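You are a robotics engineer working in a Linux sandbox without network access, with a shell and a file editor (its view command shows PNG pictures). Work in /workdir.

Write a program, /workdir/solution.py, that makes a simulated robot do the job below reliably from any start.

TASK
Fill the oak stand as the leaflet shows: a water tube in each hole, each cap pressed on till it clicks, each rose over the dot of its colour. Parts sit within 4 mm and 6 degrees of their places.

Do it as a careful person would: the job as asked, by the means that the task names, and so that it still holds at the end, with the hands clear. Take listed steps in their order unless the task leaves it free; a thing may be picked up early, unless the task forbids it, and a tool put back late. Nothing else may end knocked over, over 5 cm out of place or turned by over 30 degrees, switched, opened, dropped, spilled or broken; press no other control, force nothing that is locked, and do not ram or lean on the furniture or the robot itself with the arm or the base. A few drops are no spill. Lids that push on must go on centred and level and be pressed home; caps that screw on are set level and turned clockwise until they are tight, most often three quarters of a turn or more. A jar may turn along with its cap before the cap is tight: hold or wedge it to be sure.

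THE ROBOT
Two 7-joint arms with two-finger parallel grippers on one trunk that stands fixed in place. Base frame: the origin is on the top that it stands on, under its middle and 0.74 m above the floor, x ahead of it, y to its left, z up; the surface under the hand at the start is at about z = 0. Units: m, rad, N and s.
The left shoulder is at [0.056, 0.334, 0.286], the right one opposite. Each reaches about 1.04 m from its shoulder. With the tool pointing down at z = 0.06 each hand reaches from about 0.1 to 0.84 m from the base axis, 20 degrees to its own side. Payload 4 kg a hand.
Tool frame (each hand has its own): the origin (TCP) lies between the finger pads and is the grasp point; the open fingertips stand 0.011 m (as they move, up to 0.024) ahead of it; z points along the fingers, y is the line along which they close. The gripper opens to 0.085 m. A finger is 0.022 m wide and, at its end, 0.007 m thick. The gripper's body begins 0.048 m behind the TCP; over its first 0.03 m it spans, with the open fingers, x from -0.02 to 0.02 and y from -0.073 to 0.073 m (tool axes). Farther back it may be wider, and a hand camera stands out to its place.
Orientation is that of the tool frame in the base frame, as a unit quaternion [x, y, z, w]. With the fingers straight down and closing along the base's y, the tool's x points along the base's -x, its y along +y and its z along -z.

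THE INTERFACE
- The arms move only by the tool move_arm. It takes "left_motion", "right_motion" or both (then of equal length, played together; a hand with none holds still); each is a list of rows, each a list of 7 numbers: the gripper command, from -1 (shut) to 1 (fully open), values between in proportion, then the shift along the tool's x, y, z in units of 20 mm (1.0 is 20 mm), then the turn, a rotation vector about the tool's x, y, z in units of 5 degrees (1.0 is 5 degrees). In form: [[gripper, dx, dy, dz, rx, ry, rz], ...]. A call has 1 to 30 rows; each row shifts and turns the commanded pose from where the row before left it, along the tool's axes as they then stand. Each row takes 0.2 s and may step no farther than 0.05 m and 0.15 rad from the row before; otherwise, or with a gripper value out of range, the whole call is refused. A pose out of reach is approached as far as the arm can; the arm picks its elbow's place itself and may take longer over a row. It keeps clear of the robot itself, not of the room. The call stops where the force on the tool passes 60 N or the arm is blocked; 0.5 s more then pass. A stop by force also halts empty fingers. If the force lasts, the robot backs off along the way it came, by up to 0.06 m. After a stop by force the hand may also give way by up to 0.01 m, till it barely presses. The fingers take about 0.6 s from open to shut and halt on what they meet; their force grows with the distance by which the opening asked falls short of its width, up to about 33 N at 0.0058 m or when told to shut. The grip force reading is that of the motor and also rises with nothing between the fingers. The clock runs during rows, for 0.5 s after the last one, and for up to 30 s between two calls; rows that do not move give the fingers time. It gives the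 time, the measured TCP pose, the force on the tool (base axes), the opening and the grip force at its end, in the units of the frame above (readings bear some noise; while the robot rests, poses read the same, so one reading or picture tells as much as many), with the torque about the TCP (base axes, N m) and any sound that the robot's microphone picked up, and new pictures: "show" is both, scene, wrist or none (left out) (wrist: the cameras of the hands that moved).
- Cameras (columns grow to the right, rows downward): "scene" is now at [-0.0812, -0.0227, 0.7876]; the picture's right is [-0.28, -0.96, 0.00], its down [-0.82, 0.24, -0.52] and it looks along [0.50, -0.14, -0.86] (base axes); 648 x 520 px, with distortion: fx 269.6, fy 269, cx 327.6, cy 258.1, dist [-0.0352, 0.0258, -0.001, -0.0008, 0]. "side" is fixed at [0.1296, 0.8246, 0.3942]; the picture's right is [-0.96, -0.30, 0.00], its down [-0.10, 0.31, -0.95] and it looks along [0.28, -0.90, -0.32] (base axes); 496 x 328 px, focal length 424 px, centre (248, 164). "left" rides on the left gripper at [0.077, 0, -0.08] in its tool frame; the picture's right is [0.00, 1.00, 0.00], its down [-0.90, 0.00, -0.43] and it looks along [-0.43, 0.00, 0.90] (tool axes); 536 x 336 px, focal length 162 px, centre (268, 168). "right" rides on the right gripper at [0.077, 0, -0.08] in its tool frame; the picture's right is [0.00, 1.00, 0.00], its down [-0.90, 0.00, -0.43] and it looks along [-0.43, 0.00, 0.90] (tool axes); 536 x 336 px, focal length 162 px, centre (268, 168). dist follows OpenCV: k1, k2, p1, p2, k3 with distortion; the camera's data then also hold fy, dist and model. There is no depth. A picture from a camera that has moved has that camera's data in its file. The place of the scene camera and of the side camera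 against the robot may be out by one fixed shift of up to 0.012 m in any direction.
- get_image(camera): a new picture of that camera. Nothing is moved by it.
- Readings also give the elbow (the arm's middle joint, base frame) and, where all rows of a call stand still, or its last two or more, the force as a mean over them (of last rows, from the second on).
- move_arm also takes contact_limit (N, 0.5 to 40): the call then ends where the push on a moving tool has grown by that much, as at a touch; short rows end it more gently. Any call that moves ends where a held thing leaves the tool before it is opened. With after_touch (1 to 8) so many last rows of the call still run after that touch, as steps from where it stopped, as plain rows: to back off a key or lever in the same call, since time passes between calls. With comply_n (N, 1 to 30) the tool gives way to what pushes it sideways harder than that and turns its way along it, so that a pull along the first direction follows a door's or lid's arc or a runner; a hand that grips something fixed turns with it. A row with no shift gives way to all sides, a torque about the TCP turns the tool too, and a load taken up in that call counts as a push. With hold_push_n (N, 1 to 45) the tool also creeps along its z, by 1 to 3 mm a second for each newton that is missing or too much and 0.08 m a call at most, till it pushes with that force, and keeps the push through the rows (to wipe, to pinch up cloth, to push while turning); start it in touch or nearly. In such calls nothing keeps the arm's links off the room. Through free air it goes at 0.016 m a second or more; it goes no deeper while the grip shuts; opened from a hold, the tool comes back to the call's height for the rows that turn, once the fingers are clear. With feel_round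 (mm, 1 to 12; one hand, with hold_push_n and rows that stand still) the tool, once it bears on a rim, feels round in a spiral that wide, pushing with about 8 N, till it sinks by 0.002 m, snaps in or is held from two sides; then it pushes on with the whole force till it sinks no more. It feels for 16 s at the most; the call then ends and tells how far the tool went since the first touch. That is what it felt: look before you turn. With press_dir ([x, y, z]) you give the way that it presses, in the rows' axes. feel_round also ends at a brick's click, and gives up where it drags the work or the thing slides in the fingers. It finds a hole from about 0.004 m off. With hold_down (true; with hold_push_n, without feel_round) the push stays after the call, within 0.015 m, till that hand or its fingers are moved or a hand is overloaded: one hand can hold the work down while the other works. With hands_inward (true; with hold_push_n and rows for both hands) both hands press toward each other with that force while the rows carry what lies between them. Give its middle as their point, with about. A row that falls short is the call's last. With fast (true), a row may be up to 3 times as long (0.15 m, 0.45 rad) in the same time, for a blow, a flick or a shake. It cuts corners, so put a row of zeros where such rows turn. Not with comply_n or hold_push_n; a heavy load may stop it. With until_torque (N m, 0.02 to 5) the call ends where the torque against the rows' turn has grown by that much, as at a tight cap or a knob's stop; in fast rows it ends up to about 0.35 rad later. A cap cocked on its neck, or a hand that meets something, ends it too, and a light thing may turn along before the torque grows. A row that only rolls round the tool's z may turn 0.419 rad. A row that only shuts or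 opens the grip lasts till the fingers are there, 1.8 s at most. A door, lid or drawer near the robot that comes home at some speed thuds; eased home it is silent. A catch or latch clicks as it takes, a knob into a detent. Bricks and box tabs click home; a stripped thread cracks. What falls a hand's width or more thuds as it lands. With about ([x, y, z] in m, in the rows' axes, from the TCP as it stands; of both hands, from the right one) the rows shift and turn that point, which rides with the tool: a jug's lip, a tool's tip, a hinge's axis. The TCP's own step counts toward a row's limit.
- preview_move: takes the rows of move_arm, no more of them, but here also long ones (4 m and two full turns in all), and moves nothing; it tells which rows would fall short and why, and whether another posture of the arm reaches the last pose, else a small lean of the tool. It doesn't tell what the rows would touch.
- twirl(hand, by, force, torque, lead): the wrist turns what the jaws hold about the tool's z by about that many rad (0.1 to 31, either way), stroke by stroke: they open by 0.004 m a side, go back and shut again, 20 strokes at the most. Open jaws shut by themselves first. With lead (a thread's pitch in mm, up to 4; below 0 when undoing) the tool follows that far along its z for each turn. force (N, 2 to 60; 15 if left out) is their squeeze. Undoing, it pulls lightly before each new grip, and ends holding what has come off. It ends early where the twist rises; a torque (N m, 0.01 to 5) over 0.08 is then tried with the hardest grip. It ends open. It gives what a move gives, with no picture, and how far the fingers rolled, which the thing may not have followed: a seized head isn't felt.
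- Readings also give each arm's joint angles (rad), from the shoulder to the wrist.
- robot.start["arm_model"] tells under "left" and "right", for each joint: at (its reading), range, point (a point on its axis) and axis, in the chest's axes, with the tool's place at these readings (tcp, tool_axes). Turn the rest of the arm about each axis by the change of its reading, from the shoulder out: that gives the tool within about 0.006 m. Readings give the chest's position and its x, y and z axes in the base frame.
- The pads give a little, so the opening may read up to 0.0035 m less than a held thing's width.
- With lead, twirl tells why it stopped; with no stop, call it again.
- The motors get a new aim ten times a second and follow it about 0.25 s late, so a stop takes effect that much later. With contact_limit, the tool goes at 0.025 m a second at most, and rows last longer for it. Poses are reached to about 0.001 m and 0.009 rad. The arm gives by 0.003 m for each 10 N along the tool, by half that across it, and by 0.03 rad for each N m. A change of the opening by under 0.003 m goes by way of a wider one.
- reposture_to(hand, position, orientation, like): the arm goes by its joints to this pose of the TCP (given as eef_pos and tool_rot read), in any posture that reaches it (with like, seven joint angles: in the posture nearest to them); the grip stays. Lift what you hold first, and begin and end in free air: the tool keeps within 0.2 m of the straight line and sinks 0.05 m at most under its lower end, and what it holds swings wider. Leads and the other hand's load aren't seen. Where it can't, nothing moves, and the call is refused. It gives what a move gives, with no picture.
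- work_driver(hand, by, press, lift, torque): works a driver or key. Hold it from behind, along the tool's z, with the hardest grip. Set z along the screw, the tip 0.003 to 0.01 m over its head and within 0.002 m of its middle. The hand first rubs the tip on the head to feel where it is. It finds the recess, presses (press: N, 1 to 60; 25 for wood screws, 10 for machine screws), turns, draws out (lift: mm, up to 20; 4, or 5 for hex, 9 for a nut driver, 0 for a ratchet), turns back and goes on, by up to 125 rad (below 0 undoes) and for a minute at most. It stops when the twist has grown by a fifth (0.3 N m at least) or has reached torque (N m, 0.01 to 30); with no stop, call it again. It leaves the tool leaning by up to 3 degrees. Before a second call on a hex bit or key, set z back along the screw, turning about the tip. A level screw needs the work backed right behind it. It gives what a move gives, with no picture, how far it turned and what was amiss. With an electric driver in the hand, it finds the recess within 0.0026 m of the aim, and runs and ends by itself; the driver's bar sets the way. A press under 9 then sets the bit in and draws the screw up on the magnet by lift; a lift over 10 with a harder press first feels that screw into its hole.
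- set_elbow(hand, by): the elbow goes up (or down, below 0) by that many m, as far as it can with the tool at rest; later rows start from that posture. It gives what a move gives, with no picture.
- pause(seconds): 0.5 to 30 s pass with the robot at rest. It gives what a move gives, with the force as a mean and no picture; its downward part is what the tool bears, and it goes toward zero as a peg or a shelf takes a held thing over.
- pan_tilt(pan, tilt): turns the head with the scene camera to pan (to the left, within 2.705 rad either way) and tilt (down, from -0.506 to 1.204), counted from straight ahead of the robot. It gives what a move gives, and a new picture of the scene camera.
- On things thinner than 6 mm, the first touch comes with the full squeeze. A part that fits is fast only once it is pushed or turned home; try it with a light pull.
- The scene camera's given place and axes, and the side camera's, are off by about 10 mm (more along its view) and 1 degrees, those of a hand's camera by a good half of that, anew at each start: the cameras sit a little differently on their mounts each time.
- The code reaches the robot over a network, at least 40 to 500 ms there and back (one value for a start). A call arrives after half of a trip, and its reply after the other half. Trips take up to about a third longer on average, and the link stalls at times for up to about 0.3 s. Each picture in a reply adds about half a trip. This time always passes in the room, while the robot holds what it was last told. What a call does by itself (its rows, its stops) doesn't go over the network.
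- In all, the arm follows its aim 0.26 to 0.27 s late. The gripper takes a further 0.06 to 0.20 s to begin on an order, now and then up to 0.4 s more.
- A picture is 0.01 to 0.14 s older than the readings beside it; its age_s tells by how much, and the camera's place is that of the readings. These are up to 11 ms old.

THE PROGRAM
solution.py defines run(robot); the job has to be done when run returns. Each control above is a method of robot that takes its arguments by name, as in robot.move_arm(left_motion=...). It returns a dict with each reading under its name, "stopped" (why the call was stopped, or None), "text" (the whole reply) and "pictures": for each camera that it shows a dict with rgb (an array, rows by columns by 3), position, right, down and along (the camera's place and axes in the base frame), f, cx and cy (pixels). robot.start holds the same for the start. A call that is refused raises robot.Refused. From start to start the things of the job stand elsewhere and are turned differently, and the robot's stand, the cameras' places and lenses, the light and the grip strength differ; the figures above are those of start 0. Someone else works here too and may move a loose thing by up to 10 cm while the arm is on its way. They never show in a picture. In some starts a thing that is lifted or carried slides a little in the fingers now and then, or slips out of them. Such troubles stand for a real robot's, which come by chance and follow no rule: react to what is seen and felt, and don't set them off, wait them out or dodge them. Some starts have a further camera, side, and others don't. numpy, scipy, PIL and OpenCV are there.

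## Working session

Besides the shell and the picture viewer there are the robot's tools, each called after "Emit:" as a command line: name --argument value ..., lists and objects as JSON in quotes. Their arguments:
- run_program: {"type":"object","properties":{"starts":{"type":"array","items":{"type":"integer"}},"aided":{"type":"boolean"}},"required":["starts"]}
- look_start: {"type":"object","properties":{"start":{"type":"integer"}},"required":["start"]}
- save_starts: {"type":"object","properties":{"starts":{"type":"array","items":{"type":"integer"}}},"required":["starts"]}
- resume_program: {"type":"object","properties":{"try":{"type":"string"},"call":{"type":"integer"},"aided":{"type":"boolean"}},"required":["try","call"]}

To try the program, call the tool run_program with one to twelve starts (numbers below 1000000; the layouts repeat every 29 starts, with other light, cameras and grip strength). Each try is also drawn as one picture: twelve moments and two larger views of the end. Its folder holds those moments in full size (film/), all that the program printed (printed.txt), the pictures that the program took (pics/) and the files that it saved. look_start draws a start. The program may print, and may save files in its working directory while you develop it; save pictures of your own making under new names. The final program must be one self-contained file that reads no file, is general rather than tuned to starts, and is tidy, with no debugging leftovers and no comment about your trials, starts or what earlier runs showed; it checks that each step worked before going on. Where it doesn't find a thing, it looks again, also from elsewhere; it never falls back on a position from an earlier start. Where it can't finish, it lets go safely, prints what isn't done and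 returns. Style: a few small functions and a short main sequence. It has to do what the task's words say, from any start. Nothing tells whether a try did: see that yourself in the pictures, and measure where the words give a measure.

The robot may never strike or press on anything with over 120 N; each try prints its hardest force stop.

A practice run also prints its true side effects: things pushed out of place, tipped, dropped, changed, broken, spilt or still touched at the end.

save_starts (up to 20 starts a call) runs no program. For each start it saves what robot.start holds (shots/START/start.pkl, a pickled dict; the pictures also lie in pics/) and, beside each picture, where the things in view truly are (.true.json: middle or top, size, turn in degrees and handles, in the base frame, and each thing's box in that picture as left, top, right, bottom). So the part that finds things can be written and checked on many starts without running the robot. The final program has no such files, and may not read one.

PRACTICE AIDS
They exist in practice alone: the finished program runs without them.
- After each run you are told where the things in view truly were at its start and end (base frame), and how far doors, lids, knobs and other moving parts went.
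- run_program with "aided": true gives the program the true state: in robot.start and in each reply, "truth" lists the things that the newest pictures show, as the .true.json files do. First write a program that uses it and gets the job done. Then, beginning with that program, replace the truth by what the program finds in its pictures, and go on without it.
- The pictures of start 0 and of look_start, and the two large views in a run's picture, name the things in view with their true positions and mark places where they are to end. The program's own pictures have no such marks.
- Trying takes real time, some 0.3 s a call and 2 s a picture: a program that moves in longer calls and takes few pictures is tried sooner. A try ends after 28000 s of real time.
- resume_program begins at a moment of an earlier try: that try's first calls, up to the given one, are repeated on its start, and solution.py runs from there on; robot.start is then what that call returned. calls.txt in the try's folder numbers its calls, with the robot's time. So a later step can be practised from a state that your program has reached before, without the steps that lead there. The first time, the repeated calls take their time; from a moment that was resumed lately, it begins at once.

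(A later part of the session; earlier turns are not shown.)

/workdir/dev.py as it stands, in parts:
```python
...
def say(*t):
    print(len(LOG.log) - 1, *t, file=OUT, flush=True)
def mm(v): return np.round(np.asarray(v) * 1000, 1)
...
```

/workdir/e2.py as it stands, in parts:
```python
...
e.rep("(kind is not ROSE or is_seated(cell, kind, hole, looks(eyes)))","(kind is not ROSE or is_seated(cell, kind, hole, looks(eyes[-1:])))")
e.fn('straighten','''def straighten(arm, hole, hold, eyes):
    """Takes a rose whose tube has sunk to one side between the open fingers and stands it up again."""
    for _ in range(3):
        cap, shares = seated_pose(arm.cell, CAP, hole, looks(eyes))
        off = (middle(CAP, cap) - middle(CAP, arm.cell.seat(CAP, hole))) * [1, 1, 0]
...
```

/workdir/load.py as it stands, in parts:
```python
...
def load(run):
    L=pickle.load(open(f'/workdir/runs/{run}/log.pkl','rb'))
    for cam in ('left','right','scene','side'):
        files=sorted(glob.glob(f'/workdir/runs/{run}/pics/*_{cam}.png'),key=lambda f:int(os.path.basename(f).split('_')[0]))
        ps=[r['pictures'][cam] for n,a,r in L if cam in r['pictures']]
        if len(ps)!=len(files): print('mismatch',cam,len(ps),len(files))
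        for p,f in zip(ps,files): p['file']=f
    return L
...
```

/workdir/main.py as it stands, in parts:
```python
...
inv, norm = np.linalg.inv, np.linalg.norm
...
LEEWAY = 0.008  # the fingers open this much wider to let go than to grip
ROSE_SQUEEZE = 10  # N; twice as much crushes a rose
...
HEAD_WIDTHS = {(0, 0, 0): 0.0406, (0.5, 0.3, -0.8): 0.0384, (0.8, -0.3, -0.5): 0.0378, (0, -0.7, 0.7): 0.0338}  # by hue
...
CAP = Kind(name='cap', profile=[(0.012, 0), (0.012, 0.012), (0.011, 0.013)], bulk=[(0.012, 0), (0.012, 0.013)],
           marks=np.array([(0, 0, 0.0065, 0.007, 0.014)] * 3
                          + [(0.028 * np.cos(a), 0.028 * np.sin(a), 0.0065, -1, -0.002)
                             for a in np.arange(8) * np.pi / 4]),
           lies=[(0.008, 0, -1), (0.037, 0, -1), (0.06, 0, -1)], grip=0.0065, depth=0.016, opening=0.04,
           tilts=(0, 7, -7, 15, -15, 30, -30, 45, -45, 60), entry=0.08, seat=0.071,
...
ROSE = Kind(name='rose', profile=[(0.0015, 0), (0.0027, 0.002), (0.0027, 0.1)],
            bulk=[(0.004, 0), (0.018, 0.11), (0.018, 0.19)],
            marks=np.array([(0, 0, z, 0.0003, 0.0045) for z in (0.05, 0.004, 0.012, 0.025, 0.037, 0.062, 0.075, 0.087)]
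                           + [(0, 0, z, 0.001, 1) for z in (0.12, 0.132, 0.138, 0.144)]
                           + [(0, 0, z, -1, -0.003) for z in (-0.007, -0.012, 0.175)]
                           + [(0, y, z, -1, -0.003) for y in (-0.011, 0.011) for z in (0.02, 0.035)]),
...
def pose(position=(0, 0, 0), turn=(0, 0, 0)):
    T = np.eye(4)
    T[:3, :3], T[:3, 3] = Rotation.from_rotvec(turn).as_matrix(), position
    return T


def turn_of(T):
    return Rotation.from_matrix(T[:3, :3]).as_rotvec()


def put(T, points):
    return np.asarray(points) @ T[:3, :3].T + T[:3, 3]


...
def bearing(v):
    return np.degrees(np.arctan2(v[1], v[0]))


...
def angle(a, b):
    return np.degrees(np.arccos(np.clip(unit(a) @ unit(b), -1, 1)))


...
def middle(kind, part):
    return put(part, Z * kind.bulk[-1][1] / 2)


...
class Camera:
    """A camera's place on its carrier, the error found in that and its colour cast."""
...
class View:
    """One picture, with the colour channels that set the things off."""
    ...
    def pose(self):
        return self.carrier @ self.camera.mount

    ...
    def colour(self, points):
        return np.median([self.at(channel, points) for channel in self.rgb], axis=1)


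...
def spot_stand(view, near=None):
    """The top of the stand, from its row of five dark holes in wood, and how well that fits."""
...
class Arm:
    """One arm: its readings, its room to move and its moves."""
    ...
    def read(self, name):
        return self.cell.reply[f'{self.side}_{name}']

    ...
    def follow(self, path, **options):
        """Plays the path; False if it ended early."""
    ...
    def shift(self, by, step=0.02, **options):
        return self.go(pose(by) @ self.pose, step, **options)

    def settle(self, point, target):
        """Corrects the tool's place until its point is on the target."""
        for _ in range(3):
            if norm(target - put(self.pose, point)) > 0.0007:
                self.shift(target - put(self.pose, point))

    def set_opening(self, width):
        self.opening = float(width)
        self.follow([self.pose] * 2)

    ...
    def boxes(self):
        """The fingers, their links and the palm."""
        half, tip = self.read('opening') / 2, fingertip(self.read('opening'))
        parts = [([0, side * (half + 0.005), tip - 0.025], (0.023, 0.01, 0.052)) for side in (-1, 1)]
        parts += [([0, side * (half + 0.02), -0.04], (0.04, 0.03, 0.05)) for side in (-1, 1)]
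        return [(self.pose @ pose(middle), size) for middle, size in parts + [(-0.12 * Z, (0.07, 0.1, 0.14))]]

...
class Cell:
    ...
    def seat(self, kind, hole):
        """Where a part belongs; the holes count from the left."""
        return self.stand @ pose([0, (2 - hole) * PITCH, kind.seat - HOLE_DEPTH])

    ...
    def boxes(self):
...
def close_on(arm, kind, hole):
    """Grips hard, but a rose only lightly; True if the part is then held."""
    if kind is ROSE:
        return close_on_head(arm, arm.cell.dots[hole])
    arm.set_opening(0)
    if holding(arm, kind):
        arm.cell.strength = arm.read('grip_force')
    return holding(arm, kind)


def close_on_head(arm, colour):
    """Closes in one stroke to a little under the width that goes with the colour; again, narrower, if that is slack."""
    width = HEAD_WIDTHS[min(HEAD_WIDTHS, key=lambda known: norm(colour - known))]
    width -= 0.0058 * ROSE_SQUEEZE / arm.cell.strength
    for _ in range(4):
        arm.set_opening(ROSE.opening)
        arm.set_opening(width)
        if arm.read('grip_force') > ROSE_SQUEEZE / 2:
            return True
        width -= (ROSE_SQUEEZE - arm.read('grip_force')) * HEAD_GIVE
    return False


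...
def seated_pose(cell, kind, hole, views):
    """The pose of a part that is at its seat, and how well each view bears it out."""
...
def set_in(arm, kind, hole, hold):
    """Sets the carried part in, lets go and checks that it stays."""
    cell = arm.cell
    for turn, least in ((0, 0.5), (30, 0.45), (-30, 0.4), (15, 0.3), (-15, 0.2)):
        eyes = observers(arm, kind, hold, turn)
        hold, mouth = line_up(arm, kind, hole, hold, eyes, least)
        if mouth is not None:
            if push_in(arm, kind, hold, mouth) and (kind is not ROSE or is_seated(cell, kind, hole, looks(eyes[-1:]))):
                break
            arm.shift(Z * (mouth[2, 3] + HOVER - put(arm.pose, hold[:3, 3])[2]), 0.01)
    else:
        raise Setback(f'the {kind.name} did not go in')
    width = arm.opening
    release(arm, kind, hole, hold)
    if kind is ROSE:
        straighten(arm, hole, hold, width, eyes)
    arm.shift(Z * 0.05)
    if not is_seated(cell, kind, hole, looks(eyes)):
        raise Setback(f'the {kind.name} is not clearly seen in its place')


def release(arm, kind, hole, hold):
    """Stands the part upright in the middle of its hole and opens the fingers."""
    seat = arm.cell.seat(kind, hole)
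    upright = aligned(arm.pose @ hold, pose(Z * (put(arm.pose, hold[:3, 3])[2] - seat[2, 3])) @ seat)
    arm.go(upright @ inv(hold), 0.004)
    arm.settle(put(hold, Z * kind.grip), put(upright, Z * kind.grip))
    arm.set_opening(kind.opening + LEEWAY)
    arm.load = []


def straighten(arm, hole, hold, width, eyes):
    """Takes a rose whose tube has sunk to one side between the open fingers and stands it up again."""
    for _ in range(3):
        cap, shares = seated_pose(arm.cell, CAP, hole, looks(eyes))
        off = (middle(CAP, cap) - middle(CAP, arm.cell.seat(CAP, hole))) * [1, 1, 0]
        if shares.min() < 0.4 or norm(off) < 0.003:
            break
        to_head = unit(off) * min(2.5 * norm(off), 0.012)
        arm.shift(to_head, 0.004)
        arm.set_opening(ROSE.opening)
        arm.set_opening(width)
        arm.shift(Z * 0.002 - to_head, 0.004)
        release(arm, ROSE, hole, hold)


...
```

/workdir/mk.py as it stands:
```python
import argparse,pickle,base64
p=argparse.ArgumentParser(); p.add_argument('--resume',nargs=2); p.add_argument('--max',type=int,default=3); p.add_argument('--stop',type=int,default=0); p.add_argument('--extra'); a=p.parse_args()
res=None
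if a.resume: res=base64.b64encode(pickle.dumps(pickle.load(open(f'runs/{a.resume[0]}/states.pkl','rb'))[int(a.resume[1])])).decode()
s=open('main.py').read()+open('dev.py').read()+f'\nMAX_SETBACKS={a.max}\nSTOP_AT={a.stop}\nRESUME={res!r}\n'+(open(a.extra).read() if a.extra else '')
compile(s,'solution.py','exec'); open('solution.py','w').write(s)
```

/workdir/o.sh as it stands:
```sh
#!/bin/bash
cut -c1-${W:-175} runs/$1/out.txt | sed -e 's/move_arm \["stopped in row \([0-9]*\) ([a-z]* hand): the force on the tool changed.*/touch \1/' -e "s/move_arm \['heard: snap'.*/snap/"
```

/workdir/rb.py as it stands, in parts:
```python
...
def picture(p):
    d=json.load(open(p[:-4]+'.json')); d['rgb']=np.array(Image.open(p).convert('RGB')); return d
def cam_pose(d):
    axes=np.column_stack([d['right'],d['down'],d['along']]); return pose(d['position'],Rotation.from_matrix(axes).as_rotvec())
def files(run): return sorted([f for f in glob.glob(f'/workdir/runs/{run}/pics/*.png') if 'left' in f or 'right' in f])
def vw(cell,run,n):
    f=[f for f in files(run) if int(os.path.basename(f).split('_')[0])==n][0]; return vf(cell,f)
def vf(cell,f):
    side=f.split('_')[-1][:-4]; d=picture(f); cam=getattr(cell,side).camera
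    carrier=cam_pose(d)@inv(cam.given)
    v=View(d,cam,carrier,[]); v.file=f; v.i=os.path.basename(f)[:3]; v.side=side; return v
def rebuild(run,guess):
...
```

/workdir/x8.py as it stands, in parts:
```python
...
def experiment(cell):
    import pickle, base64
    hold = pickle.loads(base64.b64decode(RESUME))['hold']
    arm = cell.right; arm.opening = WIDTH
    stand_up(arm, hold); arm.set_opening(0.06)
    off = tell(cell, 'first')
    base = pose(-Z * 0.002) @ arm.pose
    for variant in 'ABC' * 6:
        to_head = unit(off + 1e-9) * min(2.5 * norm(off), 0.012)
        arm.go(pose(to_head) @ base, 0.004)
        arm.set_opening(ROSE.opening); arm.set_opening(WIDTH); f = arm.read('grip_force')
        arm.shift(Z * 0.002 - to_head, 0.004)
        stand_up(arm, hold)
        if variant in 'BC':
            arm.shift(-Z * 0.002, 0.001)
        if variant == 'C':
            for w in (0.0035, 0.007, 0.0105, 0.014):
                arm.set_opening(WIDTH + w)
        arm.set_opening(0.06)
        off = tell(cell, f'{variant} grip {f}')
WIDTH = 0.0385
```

```bash
cd /workdir; cp main.py solution.py; W=260 ./o.sh 059_start409
```

```text
3 first tcp [  7.7 -12.2 187.7] cap [ 0.2 -0.6 90. ] 0 rose [  0.2  -2.6 110. ] 2 tube [ 1.2  0.4 52. ] 0
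10 A grip 4.0 tcp [  8.  -12.2 187.4] cap [-0.8 -4.6 90. ] 3 rose [ -0.8  -7.6 110. ] 5 tube [ 0.2 -1.6 52. ] 3
18 B grip 3.8 tcp [  8.  -12.  185.6] cap [ 0.2 -4.6 90. ] 4 rose [ -0.8  -7.6 110. ] 5 tube [ 0.2 -1.6 52. ] 4
30 C grip 4.4 tcp [  8.4 -12.  186.1] cap [ 1.2  0.4 90. ] 0 rose [  1.2  -1.6 110. ] 1 tube [ 1.2  0.4 52. ] 0
37 A grip 4.9 tcp [  7.6 -12.3 187. ] cap [ 0.2 -4.6 90. ] 4 rose [ -0.8  -7.6 110. ] 5 tube [ 0.2 -2.6 52. ] 4
45 B grip 4.1 tcp [  8.5 -10.9 186.3] cap [ 0.2 -4.6 90. ] 4 rose [  0.2  -7.6 110. ] 5 tube [ 1.2 -1.6 52. ] 3
57 C grip 4.4 tcp [  7.7 -12.5 185.6] cap [ 1.2  0.4 90. ] 0 rose [  1.2  -1.6 110. ] 2 tube [ 1.2  0.4 52. ] 0
64 A grip 3.9 tcp [  7.9 -12.5 187.8] cap [ 1.2 -3.6 90. ] 3 rose [  1.2  -6.6 111. ] 4 tube [ 0.2 -1.6 52. ] 3
72 B grip 4.2 tcp [  7.7 -12.1 185.6] cap [ 0.2  0.4 90. ] 0 rose [  0.2  -1.6 110. ] 2 tube [ 0.2  0.4 52. ] 0
84 C grip 3.9 tcp [  8.3 -12.2 185.9] cap [ 0.2  0.4 90. ] 0 rose [  0.2  -1.6 110. ] 2 tube [ 0.2  0.4 52. ] 0
94 A grip 4.1 tcp [  8.1 -11.7 186.6] cap [ 0.2  0.4 90. ] 0 rose [ -0.8  -1.6 110. ] 2 tube [ 0.2  0.4 52. ] 0
102 B grip 3.6 tcp [  8.6 -12.1 186.7] cap [ 0.2  0.4 90. ] 0 rose [ -0.8  -1.6 110. ] 2 tube [ 0.2  0.4 52. ] 0
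114 C grip 3.8 tcp [  8.2 -12.  185. ] cap [ 0.2  0.4 90. ] 0 rose [  0.2   0.4 110. ] 1 tube [ 0.2  0.4 52. ] 0
121 A grip 4.1 tcp [  8.4 -12.3 188. ] cap [ 0.2  0.4 90. ] 0 rose [ -0.8  -1.6 110. ] 1 tube [ 0.2  0.4 52. ] 0
130 B grip 3.7 tcp [  8.4 -12.5 185.7] cap [ 0.2  0.4 90. ] 0 rose [ -0.8   1.4 110. ] 2 tube [ 0.2  0.4 52. ] 0
143 C grip 4.1 tcp [  7.7 -12.3 185.7] cap [ 0.2 -0.6 90. ] 0 rose [  0.2  -1.6 110. ] 2 tube [ 0.2  0.4 52. ] 0
150 A grip 4.5 tcp [  7.8 -12.3 188.2] cap [-0.8  0.4 90. ] 0 rose [ -0.8  -1.6 110. ] 2 tube [-0.8  0.4 52. ] 0
161 B grip 4.0 tcp [  7.6 -11.3 185.2] cap [-0.8  0.4 90. ] 0 rose [ -1.8  -0.6 110. ] 1 tube [-0.8  0.4 52. ] 0
174 C grip 4.1 tcp [  7.8 -12.6 185.3] cap [ 1.2 -0.6 90. ] 0 rose [  1.2  -2.6 110. ] 1 tube [ 1.2 -0.6 52. ] 0
```

```bash
cd /workdir; python3 - <<'EOF'
s=open('x8.py').read()
a=s.index("        if variant in 'BC':"); b=s.index("        arm.set_opening(0.06)\n        off")
s=s[:a]+'''        z = arm.pose[2, 3]
        if variant == 'E':
            ok = arm.shift(-Z * 0.004, 0.001, contact_limit=1)
            say('    lowered', ok, mm(z - arm.pose[2, 3]), arm.read('force'))
        if variant in 'DE':
            for w in (0.0035, 0.007, 0.0105, 0.014):
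                arm.set_opening(WIDTH + w)
'''+s[b:]
s=s.replace("'ABC' * 6","'DEADEADEADEADEA'").replace('WIDTH = 0.0385','WIDTH = 0.0375')
open('x8.py','w').write(s)
EOF
python3 mk.py --resume 057_start409 480 --extra x8.py
```

```text
(no output)
```

Emit:
resume_program --try "057_start409" --call 480 --aided true

```text
start 409: the program ran to its end; ended at 1026 s after 166 calls; force stops 0; side effects: none; picture: runs/060_start409/film.png
truly, at the start (base frame, m): water tube middle [0.291, 0.354, 0.045], turned -86.0 degrees; single rose middle [0.359, -0.416, 0.027], turned -107.0 degrees; water tube middle [0.295, 0.298, 0.045], turned -86.0 degrees; single rose middle [0.427, -0.2, 0.026], turned -101.0 degrees; water tube middle [0.299, 0.242, 0.045], turned -86.0 degrees; single rose middle [0.337, -0.487, 0.027], turned -106.0 degrees; water tube middle [0.349, 0.33, 0.045], turned -86.0 degrees; single rose middle [0.403, -0.277, 0.027], turned -109.0 degrees; water tube middle [0.353, 0.274, 0.045], turned -86.0 degrees; single rose middle [0.381, -0.346, 0.029], turned -104.0 degrees; pierced cap middle [0.218, 0.352, 0.007], turned 115.0 degrees; pierced cap middle [0.225, 0.403, 0.007], turned -134.0 degrees; pierced cap middle [0.46, 0.391, 0.007], turned 19.0 degrees; pierced cap middle [0.417, 0.254, 0.007], turned 46.0 degrees; pierced cap middle [0.219, 0.104, 0.007], turned -29.0 degrees; leaflet middle [0.602, 0.185, 0.133], turned -88.0 degrees
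truly, at the end (base frame, m): water tube middle [0.264, 0.114, 0.052], turned -40.0 degrees; single rose middle [0.261, 0.114, 0.111], turned 41.0 degrees; water tube middle [0.264, -0.03, 0.052], turned -57.0 degrees; single rose middle [0.266, 0.041, 0.11], turned 4.0 degrees; water tube middle [0.264, -0.173, 0.052], turned -85.0 degrees; single rose middle [0.267, -0.03, 0.11], turned 27.0 degrees; water tube middle [0.265, 0.042, 0.052], turned -131.0 degrees; single rose middle [0.263, -0.103, 0.11], turned 51.0 degrees; water tube middle [0.264, -0.102, 0.052], turned -135.0 degrees; single rose middle [0.381, -0.346, 0.029], turned -104.0 degrees; pierced cap middle [0.265, -0.03, 0.09], turned 148.0 degrees; pierced cap middle [0.263, 0.115, 0.09], turned -74.0 degrees; pierced cap middle [0.265, 0.042, 0.09], turned 65.0 degrees; pierced cap middle [0.264, -0.102, 0.09], turned 41.0 degrees; pierced cap middle [0.264, -0.173, 0.09], turned -24.0 degrees; cork mat middle [0.4, 0.1, 0.002], turned -90.0 degrees
```

```bash
cd /workdir; cp main.py solution.py; W=260 ./o.sh 060_start409
```

```text
3 first tcp [  8.3 -12.2 187.7] cap [ 0.2  0.4 90. ] 0 rose [ -0.8  -1.6 110. ] 2 tube [ 0.2  0.4 52. ] 0
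14 D grip 5.8 tcp [  8.5 -12.2 187.2] cap [ 0.2  0.4 90. ] 0 rose [  0.2  -1.6 110. ] 1 tube [ 0.2  0.4 52. ] 0
23     . touch 4
23     lowered False 1.9 [-0.7, -0.6, 1.3]
29 E grip 5.9 tcp [  8.9 -12.  185.9] cap [ 0.2  0.4 90. ] 0 rose [  0.2   0.4 110. ] 1 tube [ 0.2  0.4 52. ] 0
38 A grip 5.8 tcp [  7.9 -12.2 187.7] cap [ 0.2  0.4 90. ] 0 rose [ -0.8  -0.6 110. ] 0 tube [ 0.2  0.4 52. ] 0
49 D grip 7.1 tcp [  7.7 -12.3 187.1] cap [ 2.2 -3.6 90. ] 3 rose [  3.2  -6.6 111. ] 4 tube [ 1.2 -1.6 52. ] 3
56     . touch 5
56     lowered False 2.2 [0.7, 0.3, 1.7]
62 E grip 6.3 tcp [  8.  -12.1 186.4] cap [ 0.2  0.4 90. ] 0 rose [  0.2  -1.6 110. ] 2 tube [ 0.2  0.4 52. ] 0
69 A grip 6.2 tcp [  7.6 -12.1 188.1] cap [ 0.2  0.4 90. ] 0 rose [  0.2  -1.6 110. ] 2 tube [ 0.2  0.4 52. ] 0
81 D grip 5.0 tcp [  8.6 -12.3 187.6] cap [-0.8  0.4 90. ] 0 rose [  0.2  -1.6 110. ] 2 tube [-0.8  0.4 52. ] 0
90     . touch 5
90     lowered False 2.6 [-0.5, -0.5, 1.4]
96 E grip 5.9 tcp [  8.4 -12.1 185.7] cap [-0.8  0.4 90. ] 0 rose [ -0.8  -1.6 110. ] 2 tube [-0.8  0.4 52. ] 0
103 A grip 6.0 tcp [  8.4 -11.9 187.7] cap [-0.8 -3.6 90. ] 3 rose [ -1.8  -5.6 110. ] 4 tube [ 0.2 -1.6 52. ] 3
114 D grip 8.3 tcp [  8.2 -12.6 188.1] cap [ 1.2 -0.6 90. ] 0 rose [  0.2  -1.6 110. ] 2 tube [ 1.2  0.4 52. ] 0
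123     . touch 5
123     lowered False 2.7 [0.1, 0.0, 1.0]
129 E grip 6.9 tcp [  8.3 -12.8 185.5] cap [ 1.2 -2.6 90. ] 2 rose [  2.2  -4.6 110. ] 3 tube [ 1.2 -1.6 52. ] 2
136 A grip 6.4 tcp [  7.6 -12.2 187.2] cap [ 0.2  0.4 90. ] 0 rose [  1.2  -1.6 110. ] 2 tube [ 0.2  0.4 52. ] 0
147 D grip 7.2 tcp [  8.3 -11.9 187.8] cap [ 0.2  0.4 90. ] 0 rose [  0.2  -0.6 110. ] 1 tube [ 0.2  0.4 52. ] 0
153     . touch 4
153     lowered False 2.1 [0.0, 0.2, 0.7]
159 E grip 6.5 tcp [  7.9 -11.6 185.8] cap [-0.8 -0.6 90. ] 0 rose [  0.2  -2.6 110. ] 2 tube [-0.8 -0.6 52. ] 0
166 A grip 6.6 tcp [  8.2 -12.3 188.1] cap [-0.8 -0.6 90. ] 0 rose [ -1.8  -1.6 110. ] 1 tube [-0.8 -0.6 52. ] 0
```

```bash
cd /workdir; cat > rb2.py <<'EOF'
from rb import *
class Fake:
    def __init__(s,T,o): s.pose=T; s.o=o
    def read(s,n): return s.o
for st in sys.argv[1:]:
    run=f'057_start{st}'
    d=picture(f'/workdir/runs/{run}/pics/000_scene.png'); g,_=spot_stand(View(d,Camera(d)))
    cell=rebuild(run,g[:3,3]); F=files(run); N=[int(os.path.basename(f)[:3]) for f in F]
    for k in range(len(F)-1):
        if N[k+1]!=N[k]+1 or N[k]<300: continue
        side=F[k].split('_')[-1][:-4]; T=cam_pose(json.load(open(F[k][:-4]+'.json')))@inv(getattr(cell,side).camera.given)
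        hs=[h for h in range(5) if norm(T[:3,3]-put(cell.seat(ROSE,h),Z*0.17))<0.025 and T[2,2]>-0.5]
        if not hs: continue
        h=hs[0]; vs=[vf(cell,F[k]),vf(cell,F[k+1])]
        for v in vs: v.screens=Arm.boxes(Fake(vs[0].carrier,0.06))+Arm.boxes(Fake(vs[1].carrier,0.085))
        cap,sh=seated_pose(cell,CAP,h,vs); off=middle(CAP,cap)-middle(CAP,cell.seat(CAP,h))
        print(st,h,N[k],mm(off),'%.1f'%(1000*norm(off[:2])),sh,'tilt %.1f@%.0f'%(angle(cap[:3,2],Z),bearing(cap[:3,2])),flush=True)
EOF
(OMP_NUM_THREADS=1 timeout 200 python3 rb2.py 409 408 412 420 421 > f1.txt 2>&1 & OMP_NUM_THREADS=1 timeout 200 python3 rb2.py 425 422 423 427 432 > f2.txt 2>&1; wait); cat f1.txt f2.txt
```

```text
calib True [264.8 -30.9  52. ] lean 0.0@0
409 0 429 [-5.4 -0.1 -0.4] 5.4 [0.93 0.72] tilt 2.3@150
409 1 466 [-1.9 -1.4 -0.7] 2.4 [0.94 0.93] tilt 1.1@-107
409 2 501 [-1.7 -0.3 -0.5] 1.7 [0.92 0.93] tilt 0.8@-11
409 3 535 [-1.4 -3.8  0.2] 4.0 [0.92 0.71] tilt 2.3@-94
409 3 543 [ 0.2 -4.6 -0.2] 4.6 [0.92 0.82] tilt 2.9@-86
409 3 551 [-4.5  1.3 -0.3] 4.7 [0.92 0.68] tilt 1.4@-151
409 4 591 [-0.2  0.9 -1. ] 0.9 [0.52 0.85] tilt 0.8@128
calib True [264.9 -30.6  52. ] lean 0.0@0
408 0 495 [-2.4 -0.4 -0.5] 2.4 [1.   0.94] tilt 0.8@-77
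408 1 529 [-2.1 -2.3 -0.5] 3.1 [0.92 0.64] tilt 2.2@-106
408 2 565 [-1.2 -1.  -0.5] 1.6 [0.92 0.85] tilt 0.6@-49
408 3 596 [-0.8 -2.3  0.2] 2.4 [0.92 0.54] tilt 1.6@-33
408 4 632 [ 1.4 -1.7 -0.8] 2.2 [0.7  0.43] tilt 1.8@122
calib True [ 215.7 -129.3   52. ] lean 0.0@0
412 0 436 [ 1.6  0.9 -0.1] 1.8 [0.9  0.74] tilt 0.7@-160
412 1 472 [ 3.6 -0.1 -0.3] 3.6 [0.88 0.61] tilt 0.9@69
412 2 506 [ 0.6  0.5 -0.2] 0.8 [0.87 0.57] tilt 2.7@170
412 3 539 [ 0.1  0.9 -0.2] 0.9 [0.9  0.71] tilt 2.8@148
412 4 573 [ 0.1 -0.9  2.5] 0.9 [0.56 0.93] tilt 1.0@-49
calib True [ 265.3 -130.8   52. ] lean 0.0@0
420 0 474 [-3.7  0.2 -0.6] 3.7 [0.85 0.87] tilt 0.8@-124
420 1 507 [-1.8  0.3 -0.5] 1.9 [0.91 0.88] tilt 0.9@-2
420 2 541 [-2.3  0.3 -0.4] 2.3 [0.91 0.92] tilt 0.9@-36
420 3 576 [-1.6 -0.1 -0.6] 1.6 [0.67 0.88] tilt 0.7@-35
420 4 611 [ 1.1  0.6 -0.3] 1.2 [0.49 0.96] tilt 0.3@101
calib True [265.2  19.8  52. ] lean 0.0@0
421 0 472 [-2.4 -0.6 -0.7] 2.5 [0.89 0.94] tilt 1.0@-90
421 1 504 [-0.5 -1.2 -0.8] 1.3 [0.92 0.96] tilt 0.8@-83
421 2 539 [-0.4 -0.  -0.7] 0.4 [0.92 0.89] tilt 0.6@-4
421 3 574 [-0.8 -4.4 -0.1] 4.5 [0.89 0.89] tilt 1.7@-43
421 3 582 [ 0.3  0.3 -0.5] 0.4 [0.83 0.96] tilt 0.8@3
421 4 617 [-1.1 -0.8 -0.7] 1.4 [0.86 0.93] tilt 0.7@-139
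calib True [214.8 -29.5  52. ] lean 0.0@0
425 0 454 [ 1.   0.6 -0.3] 1.2 [0.92 0.84] tilt 0.9@89
425 1 491 [ 0.4 -0.7 -0. ] 0.8 [0.9  0.89] tilt 0.8@59
425 2 527 [ 0.9 -0.9 -0.1] 1.3 [0.9  0.93] tilt 0.4@-50
425 3 562 [-0.2 -2.3  0.3] 2.4 [0.9  0.89] tilt 1.4@-122
425 4 597 [-0.1 -0.3  0. ] 0.3 [0.76 0.93] tilt 0.6@14
calib True [ 215.4 -130.5   52. ] lean 0.0@0
422 1 471 [-0.9  0.2 -0.7] 0.9 [0.88 0.81] tilt 1.6@-71
422 2 508 [-0.1 -0.2 -0.6] 0.3 [0.91 0.93] tilt 0.2@16
422 3 541 [-0.6  0.2 -0.7] 0.6 [0.91 0.93] tilt 1.0@70
422 4 577 [ 0.4  0.8 -0.6] 0.9 [0.77 0.86] tilt 0.8@109
calib True [ 265.7 -130.9   52. ] lean 0.0@0
423 0 480 [ 1.   0.5 -0.9] 1.2 [0.89 0.87] tilt 0.9@70
423 1 513 [ 1.7  0.4 -0.1] 1.7 [0.85 0.89] tilt 0.9@105
423 2 547 [ 0.9 -0.   0.1] 0.9 [0.77 0.89] tilt 1.0@57
423 3 582 [-0.1  1.  -1.1] 1.0 [0.91 0.59] tilt 0.9@124
423 4 635 [ 0.4  0.4 -0.1] 0.5 [0.62 0.74] tilt 1.6@92
calib True [115.5 -79.8  52. ] lean 0.0@0
427 0 558 [-1.3  0.1 -0.2] 1.3 [0.87 0.82] tilt 1.1@-101
427 1 596 [ 0.3 -3.4 -0. ] 3.4 [0.91 0.7 ] tilt 1.5@-94
427 1 606 [-0.5  0.4 -0.3] 0.6 [0.88 0.78] tilt 1.7@-93
427 2 641 [-1.7 -2.9 -0.3] 3.4 [0.95 0.62] tilt 2.6@-125
427 3 676 [-0.9 -0.8 -0.5] 1.2 [0.93 0.96] tilt 1.0@-22
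427 4 715 [ 0.7 -1.  -0.4] 1.2 [0.82 0.56] tilt 0.5@-43
calib True [ 163.8 -180.2   52. ] lean 0.0@0
432 0 481 [-0.4  0.5 -0.2] 0.7 [0.83 0.94] tilt 1.0@-44
432 1 516 [ 0.5 -0.5 -0.2] 0.7 [0.99 0.9 ] tilt 1.1@14
432 2 554 [ 0.7 -0.5  0. ] 0.9 [0.9  0.79] tilt 0.7@141
432 3 593 [ 1.3 -0.9  0.1] 1.6 [0.93 0.93] tilt 0.3@-48
432 4 632 [ 2.  -1.5  0.3] 2.5 [0.93 0.96] tilt 2.7@51
```

```bash
cd /workdir; python3 - <<'EOF'
s=open('rb.py').read()
s=s.replace("v=View(d,cam,carrier,[])","v=View(d,cam,carrier,Arm.boxes(Fake(carrier,0.085)))").replace("def vw(","class Fake:\n    def __init__(s,T,o): s.pose=T; s.o=o\n    def read(s,n): return s.o\ndef vw(")
open('rb.py','w').write(s)
EOF
(OMP_NUM_THREADS=1 timeout 200 python3 rb2.py 409 408 412 420 421 > f1.txt 2>&1 & OMP_NUM_THREADS=1 timeout 200 python3 rb2.py 425 422 423 427 432 > f2.txt 2>&1; wait); cat f1.txt f2.txt; cat runs/057_start409/pics/000_left.json; echo; cat runs/057_start409/pics/011_left.json
```

```text
calib True [264.8 -30.9  52. ] lean 0.0@0
409 0 429 [-5.4 -0.2 -0.2] 5.4 [0.93 0.72] tilt 2.0@155
409 1 466 [-1.9 -1.4 -0.4] 2.4 [0.93 0.85] tilt 1.3@-102
409 2 501 [-1.8 -0.2 -0.3] 1.8 [0.92 0.89] tilt 0.9@-18
409 3 535 [-1.4 -3.8  0.5] 4.0 [0.92 0.57] tilt 2.2@-97
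409 3 543 [ 0.1 -4.5  0.1] 4.6 [0.92 0.71] tilt 2.8@-87
409 3 551 [-4.5  1.4 -0.1] 4.7 [0.92 0.68] tilt 1.3@-147
409 4 591 [-0.2  0.9 -0.7] 0.9 [0.53 0.85] tilt 0.8@118
calib True [264.9 -30.7  52. ] lean 0.0@0
408 0 495 [-2.5 -0.3 -0.4] 2.6 [1.  0.9] tilt 1.0@-75
408 1 529 [-2.2 -2.2 -0.4] 3.1 [0.93 0.64] tilt 1.9@-112
408 2 565 [-1.3 -1.  -0.4] 1.6 [0.92 0.7 ] tilt 0.5@-39
408 3 596 [-0.8 -2.2  0.3] 2.4 [0.9  0.54] tilt 1.6@-32
408 4 632 [ 1.4 -1.7 -0.7] 2.2 [0.7  0.43] tilt 1.8@122
calib True [ 215.7 -129.4   52. ] lean 0.0@0
412 0 436 [1.9 1.1 0.2] 2.2 [0.92 0.74] tilt 0.9@-127
412 1 472 [ 4.  -0.1  0.1] 4.0 [0.89 0.57] tilt 0.8@69
412 2 506 [0.9 0.5 0.2] 1.0 [0.89 0.54] tilt 3.0@167
412 3 539 [0.3 0.9 0.2] 0.9 [0.92 0.61] tilt 2.9@149
412 4 573 [ 0.1 -0.8  2.5] 0.8 [0.56 0.93] tilt 1.5@-67
calib True [ 265.4 -130.9   52. ] lean 0.0@0
420 0 474 [-3.8  0.2 -0.5] 3.9 [0.85 0.87] tilt 0.9@-120
420 1 507 [-1.9  0.3 -0.5] 1.9 [0.91 0.85] tilt 0.9@-4
420 2 541 [-2.4  0.4 -0.2] 2.4 [0.91 0.92] tilt 0.9@-33
420 3 576 [-1.6  0.1 -0.5] 1.6 [0.67 0.88] tilt 0.6@-39
420 4 611 [ 1.2  0.7 -0.2] 1.3 [0.49 0.96] tilt 0.3@-139
calib True [265.2  19.8  52. ] lean 0.0@0
421 0 472 [-2.5 -0.6 -0.5] 2.6 [0.89 0.94] tilt 1.2@-80
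421 1 504 [-0.6 -1.2 -0.6] 1.3 [0.92 0.96] tilt 0.8@-78
421 2 539 [-0.4 -0.  -0.5] 0.4 [0.92 0.89] tilt 0.6@9
421 3 574 [-0.8 -4.4  0.1] 4.5 [0.9  0.89] tilt 1.7@-41
421 3 582 [ 0.3  0.3 -0.4] 0.4 [0.81 0.96] tilt 0.8@-18
421 4 617 [-1.1 -0.8 -0.5] 1.3 [0.86 0.96] tilt 0.9@-118
calib True [214.8 -29.5  52. ] lean 0.0@0
425 0 454 [ 1.   0.6 -0.3] 1.2 [0.92 0.84] tilt 0.9@88
425 1 491 [ 0.3 -0.7 -0. ] 0.7 [0.9  0.89] tilt 0.8@59
425 2 527 [ 0.9 -0.9 -0.1] 1.2 [0.9  0.93] tilt 0.4@-50
425 3 562 [-0.2 -2.3  0.3] 2.3 [0.9  0.89] tilt 1.4@-122
425 4 597 [-0.1 -0.2  0. ] 0.3 [0.76 0.93] tilt 0.6@14
calib True [ 215.4 -130.5   52. ] lean 0.0@0
422 1 471 [-0.9  0.2 -0.7] 0.9 [0.88 0.81] tilt 1.6@-72
422 2 508 [-0.2 -0.2 -0.6] 0.3 [0.91 0.93] tilt 0.2@18
422 3 541 [-0.6  0.2 -0.7] 0.6 [0.91 0.93] tilt 1.0@72
422 4 577 [ 0.4  0.8 -0.6] 0.9 [0.77 0.89] tilt 0.9@108
calib True [ 265.7 -130.8   52. ] lean 0.0@0
423 0 480 [ 1.1  0.4 -0.8] 1.2 [0.88 0.87] tilt 0.8@61
423 1 513 [ 1.6  0.4 -0. ] 1.7 [0.85 0.93] tilt 0.6@76
423 2 547 [ 0.9 -0.1  0.2] 0.9 [0.77 0.89] tilt 0.8@38
423 3 582 [-0.1  0.9 -1. ] 0.9 [0.91 0.78] tilt 0.8@126
423 4 635 [0.4 0.4 0.1] 0.5 [0.63 0.77] tilt 1.6@95
calib True [115.5 -79.9  52. ] lean 0.0@0
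427 0 558 [-1.3  0.1 -0.2] 1.3 [0.87 0.82] tilt 1.1@-100
427 1 596 [ 0.3 -3.3  0. ] 3.3 [0.91 0.63] tilt 1.4@-95
427 1 606 [-0.5  0.5 -0.2] 0.7 [0.88 0.78] tilt 1.7@-93
427 2 641 [-1.6 -2.9 -0.2] 3.3 [0.97 0.7 ] tilt 2.6@-125
427 3 676 [-0.9 -0.8 -0.4] 1.2 [0.93 0.96] tilt 1.0@-21
427 4 715 [ 0.7 -0.9 -0.3] 1.1 [0.82 0.52] tilt 0.5@-42
calib True [ 163.9 -180.2   52. ] lean 0.0@0
432 0 481 [-0.4  0.6 -0.1] 0.7 [0.83 0.94] tilt 1.1@-45
432 1 516 [ 0.6 -0.5 -0.2] 0.8 [0.99 0.9 ] tilt 1.0@21
432 2 554 [ 0.7 -0.5  0.1] 0.9 [0.9  0.86] tilt 0.8@140
432 3 593 [ 1.3 -0.9  0.2] 1.5 [0.93 0.93] tilt 0.5@-58
432 4 632 [ 2.  -1.4  0.3] 2.5 [0.87 1.  ] tilt 2.2@47
{"position": [0.3645, 0.3176, 0.3522], "right": [-0.0018, 1.0, -0.0024], "down": [0.9026, 0.0027, 0.4303], "along": [0.4303, -0.0013, -0.9026], "f": 161.6, "cx": 268.0, "cy": 168.0, "age_s": 0.04}
{"position": [0.4064, 0.3779, 0.3519], "right": [-0.9428, 0.3335, 0.003], "down": [0.3324, 0.9387, 0.0914], "along": [0.0277, 0.0873, -0.9958], "f": 161.6, "cx": 268.0, "cy": 168.0, "age_s": 0.029}
```

```bash
cd /workdir; cat > t1.py <<'EOF'
from rb import *
L=load('045_start297'); n=0; first={}
for i,(name,a,r) in enumerate(L):
    for side,p in r['pictures'].items():
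        if side in('left','right'):
            T=pose(r[side+'_eef_pos'],Rotation.from_quat(r[side+'_tool_rot']).as_rotvec()); M=inv(T)@cam_pose(p)
            first.setdefault(side,M); D=inv(first[side])@M
            J=inv(cam_pose(p))@cam_pose(json.load(open(p['file'][:-4]+'.json')))
            n+=1
            if n%9==0: print(i,side,mm(D[:3,3]),np.degrees(turn_of(D)),'json',mm(J[:3,3]),np.degrees(turn_of(J)))
for st in (409,420,408):
    run=f'057_start{st}'
    d=picture(f'/workdir/runs/{run}/pics/000_scene.png'); g,_=spot_stand(View(d,Camera(d)))
    cell=rebuild(run,g[:3,3]); print(st,np.degrees(turn_of(cell.stand)),[(mm((inv(c.given) @ c.mount)[:3, 3]), np.degrees(turn_of(inv(c.given) @ c.mount)).round(2)) for c in (cell.left.camera,cell.right.camera)])
    print([os.path.basename(f) for f in files(run)[2:24]])
EOF
python3 t1.py
```

```text
28 right [ 0.3  0.3 -0. ] [ 0.06 -0.04  0.05] json [ 0.  0. -0.] [-0.  0. -0.]
57 left [1.1 0.9 0.1] [ 0.08 -0.12  0.03] json [-0. -0.  0.] [-0. -0. -0.]
97 right [0.2 0.5 0.5] [ 0.11 -0.1  -0.05] json [ 0. -0.  0.] [-0. -0.  0.]
137 left [ 0.2 -0.1  0.1] [ 0.01 -0.02 -0.01] json [-0.  0.  0.] [-0. -0.  0.]
178 right [0.2 0.1 0.2] [ 0.09 -0.08 -0.01] json [-0.  0.  0.] [0. 0. 0.]
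217 right [-0.6  0.3  0.3] [ 0.15 -0.04  0.01] json [0. 0. 0.] [ 0. -0.  0.]
253 right [0.3 0.3 0.2] [ 0.07 -0.04 -0.05] json [0. 0. 0.] [ 0. -0. -0.]
287 right [ 0.3 -0.1  0.1] [ 0.02 -0.03  0.07] json [-0.  0.  0.] [0. 0. 0.]
331 left [-0.3  0.1 -0.2] [0.   0.01 0.01] json [0. 0. 0.] [ 0. -0. -0.]
368 right [0.6 0.7 0.7] [ 0.   -0.08 -0.04] json [0. 0. 0.] [-0.  0. -0.]
416 left [ 1.4 -0.1 -0.1] [ 0.   -0.17 -0.  ] json [ 0. -0.  0.] [-0. -0.  0.]
455 left [ 0.3 -0.6 -0.1] [-0.11 -0.02 -0.03] json [-0.  0.  0.] [ 0. -0.  0.]
501 left [ 0.7 -0.3 -0.2] [-0.02 -0.04  0.09] json [ 0. -0.  0.] [-0.  0. -0.]
546 right [0.6 0.9 1.1] [ 0.07 -0.15 -0.09] json [0. 0. 0.] [-0.  0. -0.]
585 right [0.  0.3 0.9] [ 0.09 -0.07 -0.12] json [0. 0. 0.] [-0. -0. -0.]
608 right [0.4 0.3 0.3] [-0.01 -0.05 -0.01] json [ 0.  0. -0.] [-0. -0.  0.]
638 right [ 0.3  0.3 -0. ] [ 0.04 -0.05 -0.04] json [ 0.  0. -0.] [ 0. -0.  0.]
668 right [0.3 0.3 0.3] [ 0.05 -0.02 -0.11] json [0. 0. 0.] [-0.  0. -0.]
699 right [0.3 0.  0.1] [-0.01 -0.01  0.01] json [ 0. -0. -0.] [0. 0. 0.]
725 right [0.4 0.7 0.7] [-0.02 -0.04 -0.02] json [ 0. -0.  0.] [0. 0. 0.]
calib True [264.8 -30.9  52. ] lean 0.0@0
409 [ 0.    0.   -0.63] [(array([ 3.1, -0.5, -3.6]), array([ 0.63, -0.29,  0.73])), (array([ 2.1,  2.3, -8.6]), array([-0.18,  0.12,  0.12]))]
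['011_left.png', '014_left.png', '018_left.png', '024_right.png', '028_right.png', '032_right.png', '036_right.png', '040_right.png', '043_right.png', '047_right.png', '051_right.png', '054_right.png', '062_left.png', '065_left.png', '069_left.png', '073_left.png', '076_left.png', '080_left.png', '085_left.png', '088_left.png', '101_left.png', '102_right.png']
calib True [ 265.4 -130.9   52. ] lean 0.0@0
420 [ 0.   0.  -0.6] [(array([3.5, 2.6, 6.8]), array([-0.51,  0.47,  0.48])), (array([ 5. ,  3.3, -2.2]), array([ 0.12, -0.24,  1.2 ]))]
['011_left.png', '015_left.png', '019_left.png', '025_right.png', '029_right.png', '033_right.png', '037_right.png', '041_right.png', '045_right.png', '048_right.png', '052_right.png', '055_right.png', '065_left.png', '068_left.png', '072_left.png', '076_left.png', '079_left.png', '083_left.png', '092_right.png', '095_right.png', '106_right.png', '107_left.png']
calib True [264.9 -30.7  52. ] lean 0.0@0
408 [ 0.    0.   -0.58] [(array([ 1.9,  2.7, -3.3]), array([-0.49, -0.25,  0.67])), (array([-3.8,  1.7, -9.2]), array([ 0.44, -0.39,  0.77]))]
['009_left.png', '013_left.png', '016_left.png', '022_right.png', '026_right.png', '029_right.png', '033_right.png', '037_right.png', '040_right.png', '044_right.png', '048_right.png', '051_right.png', '059_left.png', '062_left.png', '066_left.png', '070_left.png', '073_left.png', '077_left.png', '083_left.png', '086_left.png', '097_left.png', '098_right.png']
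```

```bash
cd /workdir; python3 - <<'EOF'
s=open('main.py').read()
def rep(a,b):
    global s
    assert s.count(a)==1,a
    s=s.replace(a,b)
rep('''        return close_on_head(arm, arm.cell.dots[hole])
''','''        return close_on_head(arm, head_grip(arm.cell, hole))
''')
rep('''def close_on_head(arm, colour):
    """Closes in one stroke to a little under the width that goes with the colour; again, narrower, if that is slack."""
    width = HEAD_WIDTHS[min(HEAD_WIDTHS, key=lambda known: norm(colour - known))]
    width -= 0.0058 * ROSE_SQUEEZE / arm.cell.strength
''','''def head_grip(cell, hole):
    """The opening that holds this hole's rose lightly: a little under the width that goes with its colour."""
    width = HEAD_WIDTHS[min(HEAD_WIDTHS, key=lambda known: norm(cell.dots[hole] - known))]
    return width - 0.0058 * ROSE_SQUEEZE / cell.strength


def close_on_head(arm, width):
    """Closes in one stroke to this width; again, narrower, if that is slack."""
''')
rep('''    width = arm.opening
    release(arm, kind, hole, hold)
    if kind is ROSE:
        straighten(arm, hole, hold, width, eyes)
''','''    release(arm, kind, hole, hold)
    if kind is ROSE:
        straighten(arm, hole, hold, eyes)
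''')
rep('''    """Stands the part upright in the middle of its hole and opens the fingers."""
''','''    """Stands the part upright in the middle of its hole and lets go; a rose gently, as a jolt would tip its tube."""
''')
rep('''    arm.settle(put(hold, Z * kind.grip), put(upright, Z * kind.grip))
    arm.set_opening(kind.opening + LEEWAY)
''','''    arm.settle(put(hold, Z * kind.grip), put(upright, Z * kind.grip))
    if kind is ROSE:
        arm.shift(Z * (seat[2, 3] - 0.002 - upright[2, 3]), 0.001, contact_limit=1)
        for _ in range(4):
            arm.set_opening(arm.opening + 0.0035)
    arm.set_opening(kind.opening + LEEWAY)
''')
rep('''def straighten(arm, hole, hold, width, eyes):
    """Takes a rose whose tube has sunk to one side between the open fingers and stands it up again."""
    for _ in range(3):
''','''def straighten(arm, hole, hold, eyes):
    """Takes a rose whose tube has sunk to one side between the open fingers and stands it up again, until it stays."""
    for allowed in np.linspace(0.002, 0.0035, 8):
''')
rep("norm(off) < 0.003:","norm(off) < allowed:")
rep('''        arm.set_opening(width)
        arm.shift(Z * 0.002 - to_head, 0.004)''','''        arm.set_opening(head_grip(arm.cell, hole))
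        arm.shift(Z * 0.002 - to_head, 0.004)''')
open('main.py','w').write(s)
EOF
awk 'length>120' main.py; diff old/main_057.py main.py
cat > x9.py <<'EOF'
def tell(cell, what, hole=3):
    a = cell.right; a.follow([a.pose], show='wrist')
    c = np.array([0.2648, -0.1014, 0])
    ts = {t['name'].split()[-1]: t for t in cell.reply.get('truth') or [] if norm((np.array(t['centre']) - c)[:2]) < 0.025 and 'stand' not in t['name']}
    say('==', what, 'tcp', mm(a.pose[:3, 3] - c), *[f"{n} {mm(np.array(t['centre']) - c)} {t['tilt']}" for n, t in sorted(ts.items())])
_so = Arm.set_opening
def _so2(self, w):
    _so(self, w)
    if self.read('grip_force') > 1: say('    grip', mm(w), self.read('grip_force'))
Arm.set_opening = _so2
def experiment(cell):
    import pickle, base64
    hold = pickle.loads(base64.b64decode(RESUME))['hold']
    arm = cell.right; arm.opening = head_grip(cell, 3); eyes = [arm, cell.left]
    release(arm, ROSE, 3, hold); tell(cell, 'released')
    straighten(arm, 3, hold, eyes); tell(cell, 'checked')
    for by in (0.0145, -0.021, 0.018, -0.021):
        by = arm.pose[:3, 1] * by
        arm.shift(by, 0.003); arm.shift(-by, 0.003); tell(cell, 'TIPPED')
        straighten(arm, 3, hold, eyes); tell(cell, 'checked')
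    arm.shift(Z * 0.05); tell(cell, 'risen')
EOF
python3 mk.py --resume 057_start409 480 --extra x9.py
```

```text
943c943
<         return close_on_head(arm, arm.cell.dots[hole])
---
>         return close_on_head(arm, head_grip(arm.cell, hole))
950,953c950,957
< def close_on_head(arm, colour):
<     """Closes in one stroke to a little under the width that goes with the colour; again, narrower, if that is slack."""
<     width = HEAD_WIDTHS[min(HEAD_WIDTHS, key=lambda known: norm(colour - known))]
<     width -= 0.0058 * ROSE_SQUEEZE / arm.cell.strength
---
> def head_grip(cell, hole):
>     """The opening that holds this hole's rose lightly: a little under the width that goes with its colour."""
>     width = HEAD_WIDTHS[min(HEAD_WIDTHS, key=lambda known: norm(cell.dots[hole] - known))]
>     return width - 0.0058 * ROSE_SQUEEZE / cell.strength
> 
> 
> def close_on_head(arm, width):
>     """Closes in one stroke to this width; again, narrower, if that is slack."""
1187d1190
<     width = arm.opening
1190c1193
<         straighten(arm, hole, hold, width, eyes)
---
>         straighten(arm, hole, hold, eyes)
1197c1200
<     """Stands the part upright in the middle of its hole and opens the fingers."""
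---
>     """Stands the part upright in the middle of its hole and lets go; a rose gently, as a jolt would tip its tube."""
1201a1205,1208
>     if kind is ROSE:
>         arm.shift(Z * (seat[2, 3] - 0.002 - upright[2, 3]), 0.001, contact_limit=1)
>         for _ in range(4):
>             arm.set_opening(arm.opening + 0.0035)
1206,1208c1213,1215
< def straighten(arm, hole, hold, width, eyes):
<     """Takes a rose whose tube has sunk to one side between the open fingers and stands it up again."""
<     for _ in range(3):
---
> def straighten(arm, hole, hold, eyes):
>     """Takes a rose whose tube has sunk to one side between the open fingers and stands it up again, until it stays."""
>     for allowed in np.linspace(0.002, 0.0035, 8):
1211c1218
<         if shares.min() < 0.4 or norm(off) < 0.003:
---
>         if shares.min() < 0.4 or norm(off) < allowed:
1216c1223
<         arm.set_opening(width)
---
>         arm.set_opening(head_grip(arm.cell, hole))
```

Emit:
resume_program --try "057_start409" --call 480 --aided true

```text
start 409: the program ran to its end; ended at 951 s after 95 calls; force stops 0; side effects: none; picture: runs/061_start409/film.png
truly, at the start (base frame, m): water tube middle [0.291, 0.354, 0.045], turned -86.0 degrees; single rose middle [0.359, -0.416, 0.027], turned -107.0 degrees; water tube middle [0.295, 0.298, 0.045], turned -86.0 degrees; single rose middle [0.427, -0.2, 0.026], turned -101.0 degrees; water tube middle [0.299, 0.242, 0.045], turned -86.0 degrees; single rose middle [0.337, -0.487, 0.027], turned -106.0 degrees; water tube middle [0.349, 0.33, 0.045], turned -86.0 degrees; single rose middle [0.403, -0.277, 0.027], turned -109.0 degrees; water tube middle [0.353, 0.274, 0.045], turned -86.0 degrees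; single rose middle [0.381, -0.346, 0.029], turned -104.0 degrees; pierced cap middle [0.218, 0.352, 0.007], turned 115.0 degrees; pierced cap middle [0.225, 0.403, 0.007], turned -134.0 degrees; pierced cap middle [0.46, 0.391, 0.007], turned 19.0 degrees; pierced cap middle [0.417, 0.254, 0.007], turned 46.0 degrees; pierced cap middle [0.219, 0.104, 0.007], turned -29.0 degrees; leaflet middle [0.602, 0.185, 0.133], turned -88.0 degrees
truly, at the end (base frame, m): water tube middle [0.264, 0.114, 0.052], turned -40.0 degrees; single rose middle [0.261, 0.114, 0.111], turned 41.0 degrees; water tube middle [0.264, -0.03, 0.052], turned -57.0 degrees; single rose middle [0.266, 0.041, 0.11], turned 4.0 degrees; water tube middle [0.264, -0.173, 0.052], turned -85.0 degrees; single rose middle [0.267, -0.03, 0.11], turned 27.0 degrees; water tube middle [0.265, 0.042, 0.052], turned -131.0 degrees; single rose middle [0.265, -0.104, 0.11], turned 52.0 degrees; water tube middle [0.264, -0.103, 0.052], turned -135.0 degrees; single rose middle [0.381, -0.346, 0.029], turned -104.0 degrees; pierced cap middle [0.265, -0.03, 0.09], turned 148.0 degrees; pierced cap middle [0.263, 0.115, 0.09], turned -74.0 degrees; pierced cap middle [0.265, 0.042, 0.09], turned 65.0 degrees; pierced cap middle [0.264, -0.103, 0.09], turned 41.0 degrees; pierced cap middle [0.264, -0.173, 0.09], turned -24.0 degrees; cork mat middle [0.4, 0.1, 0.002], turned -90.0 degrees
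```

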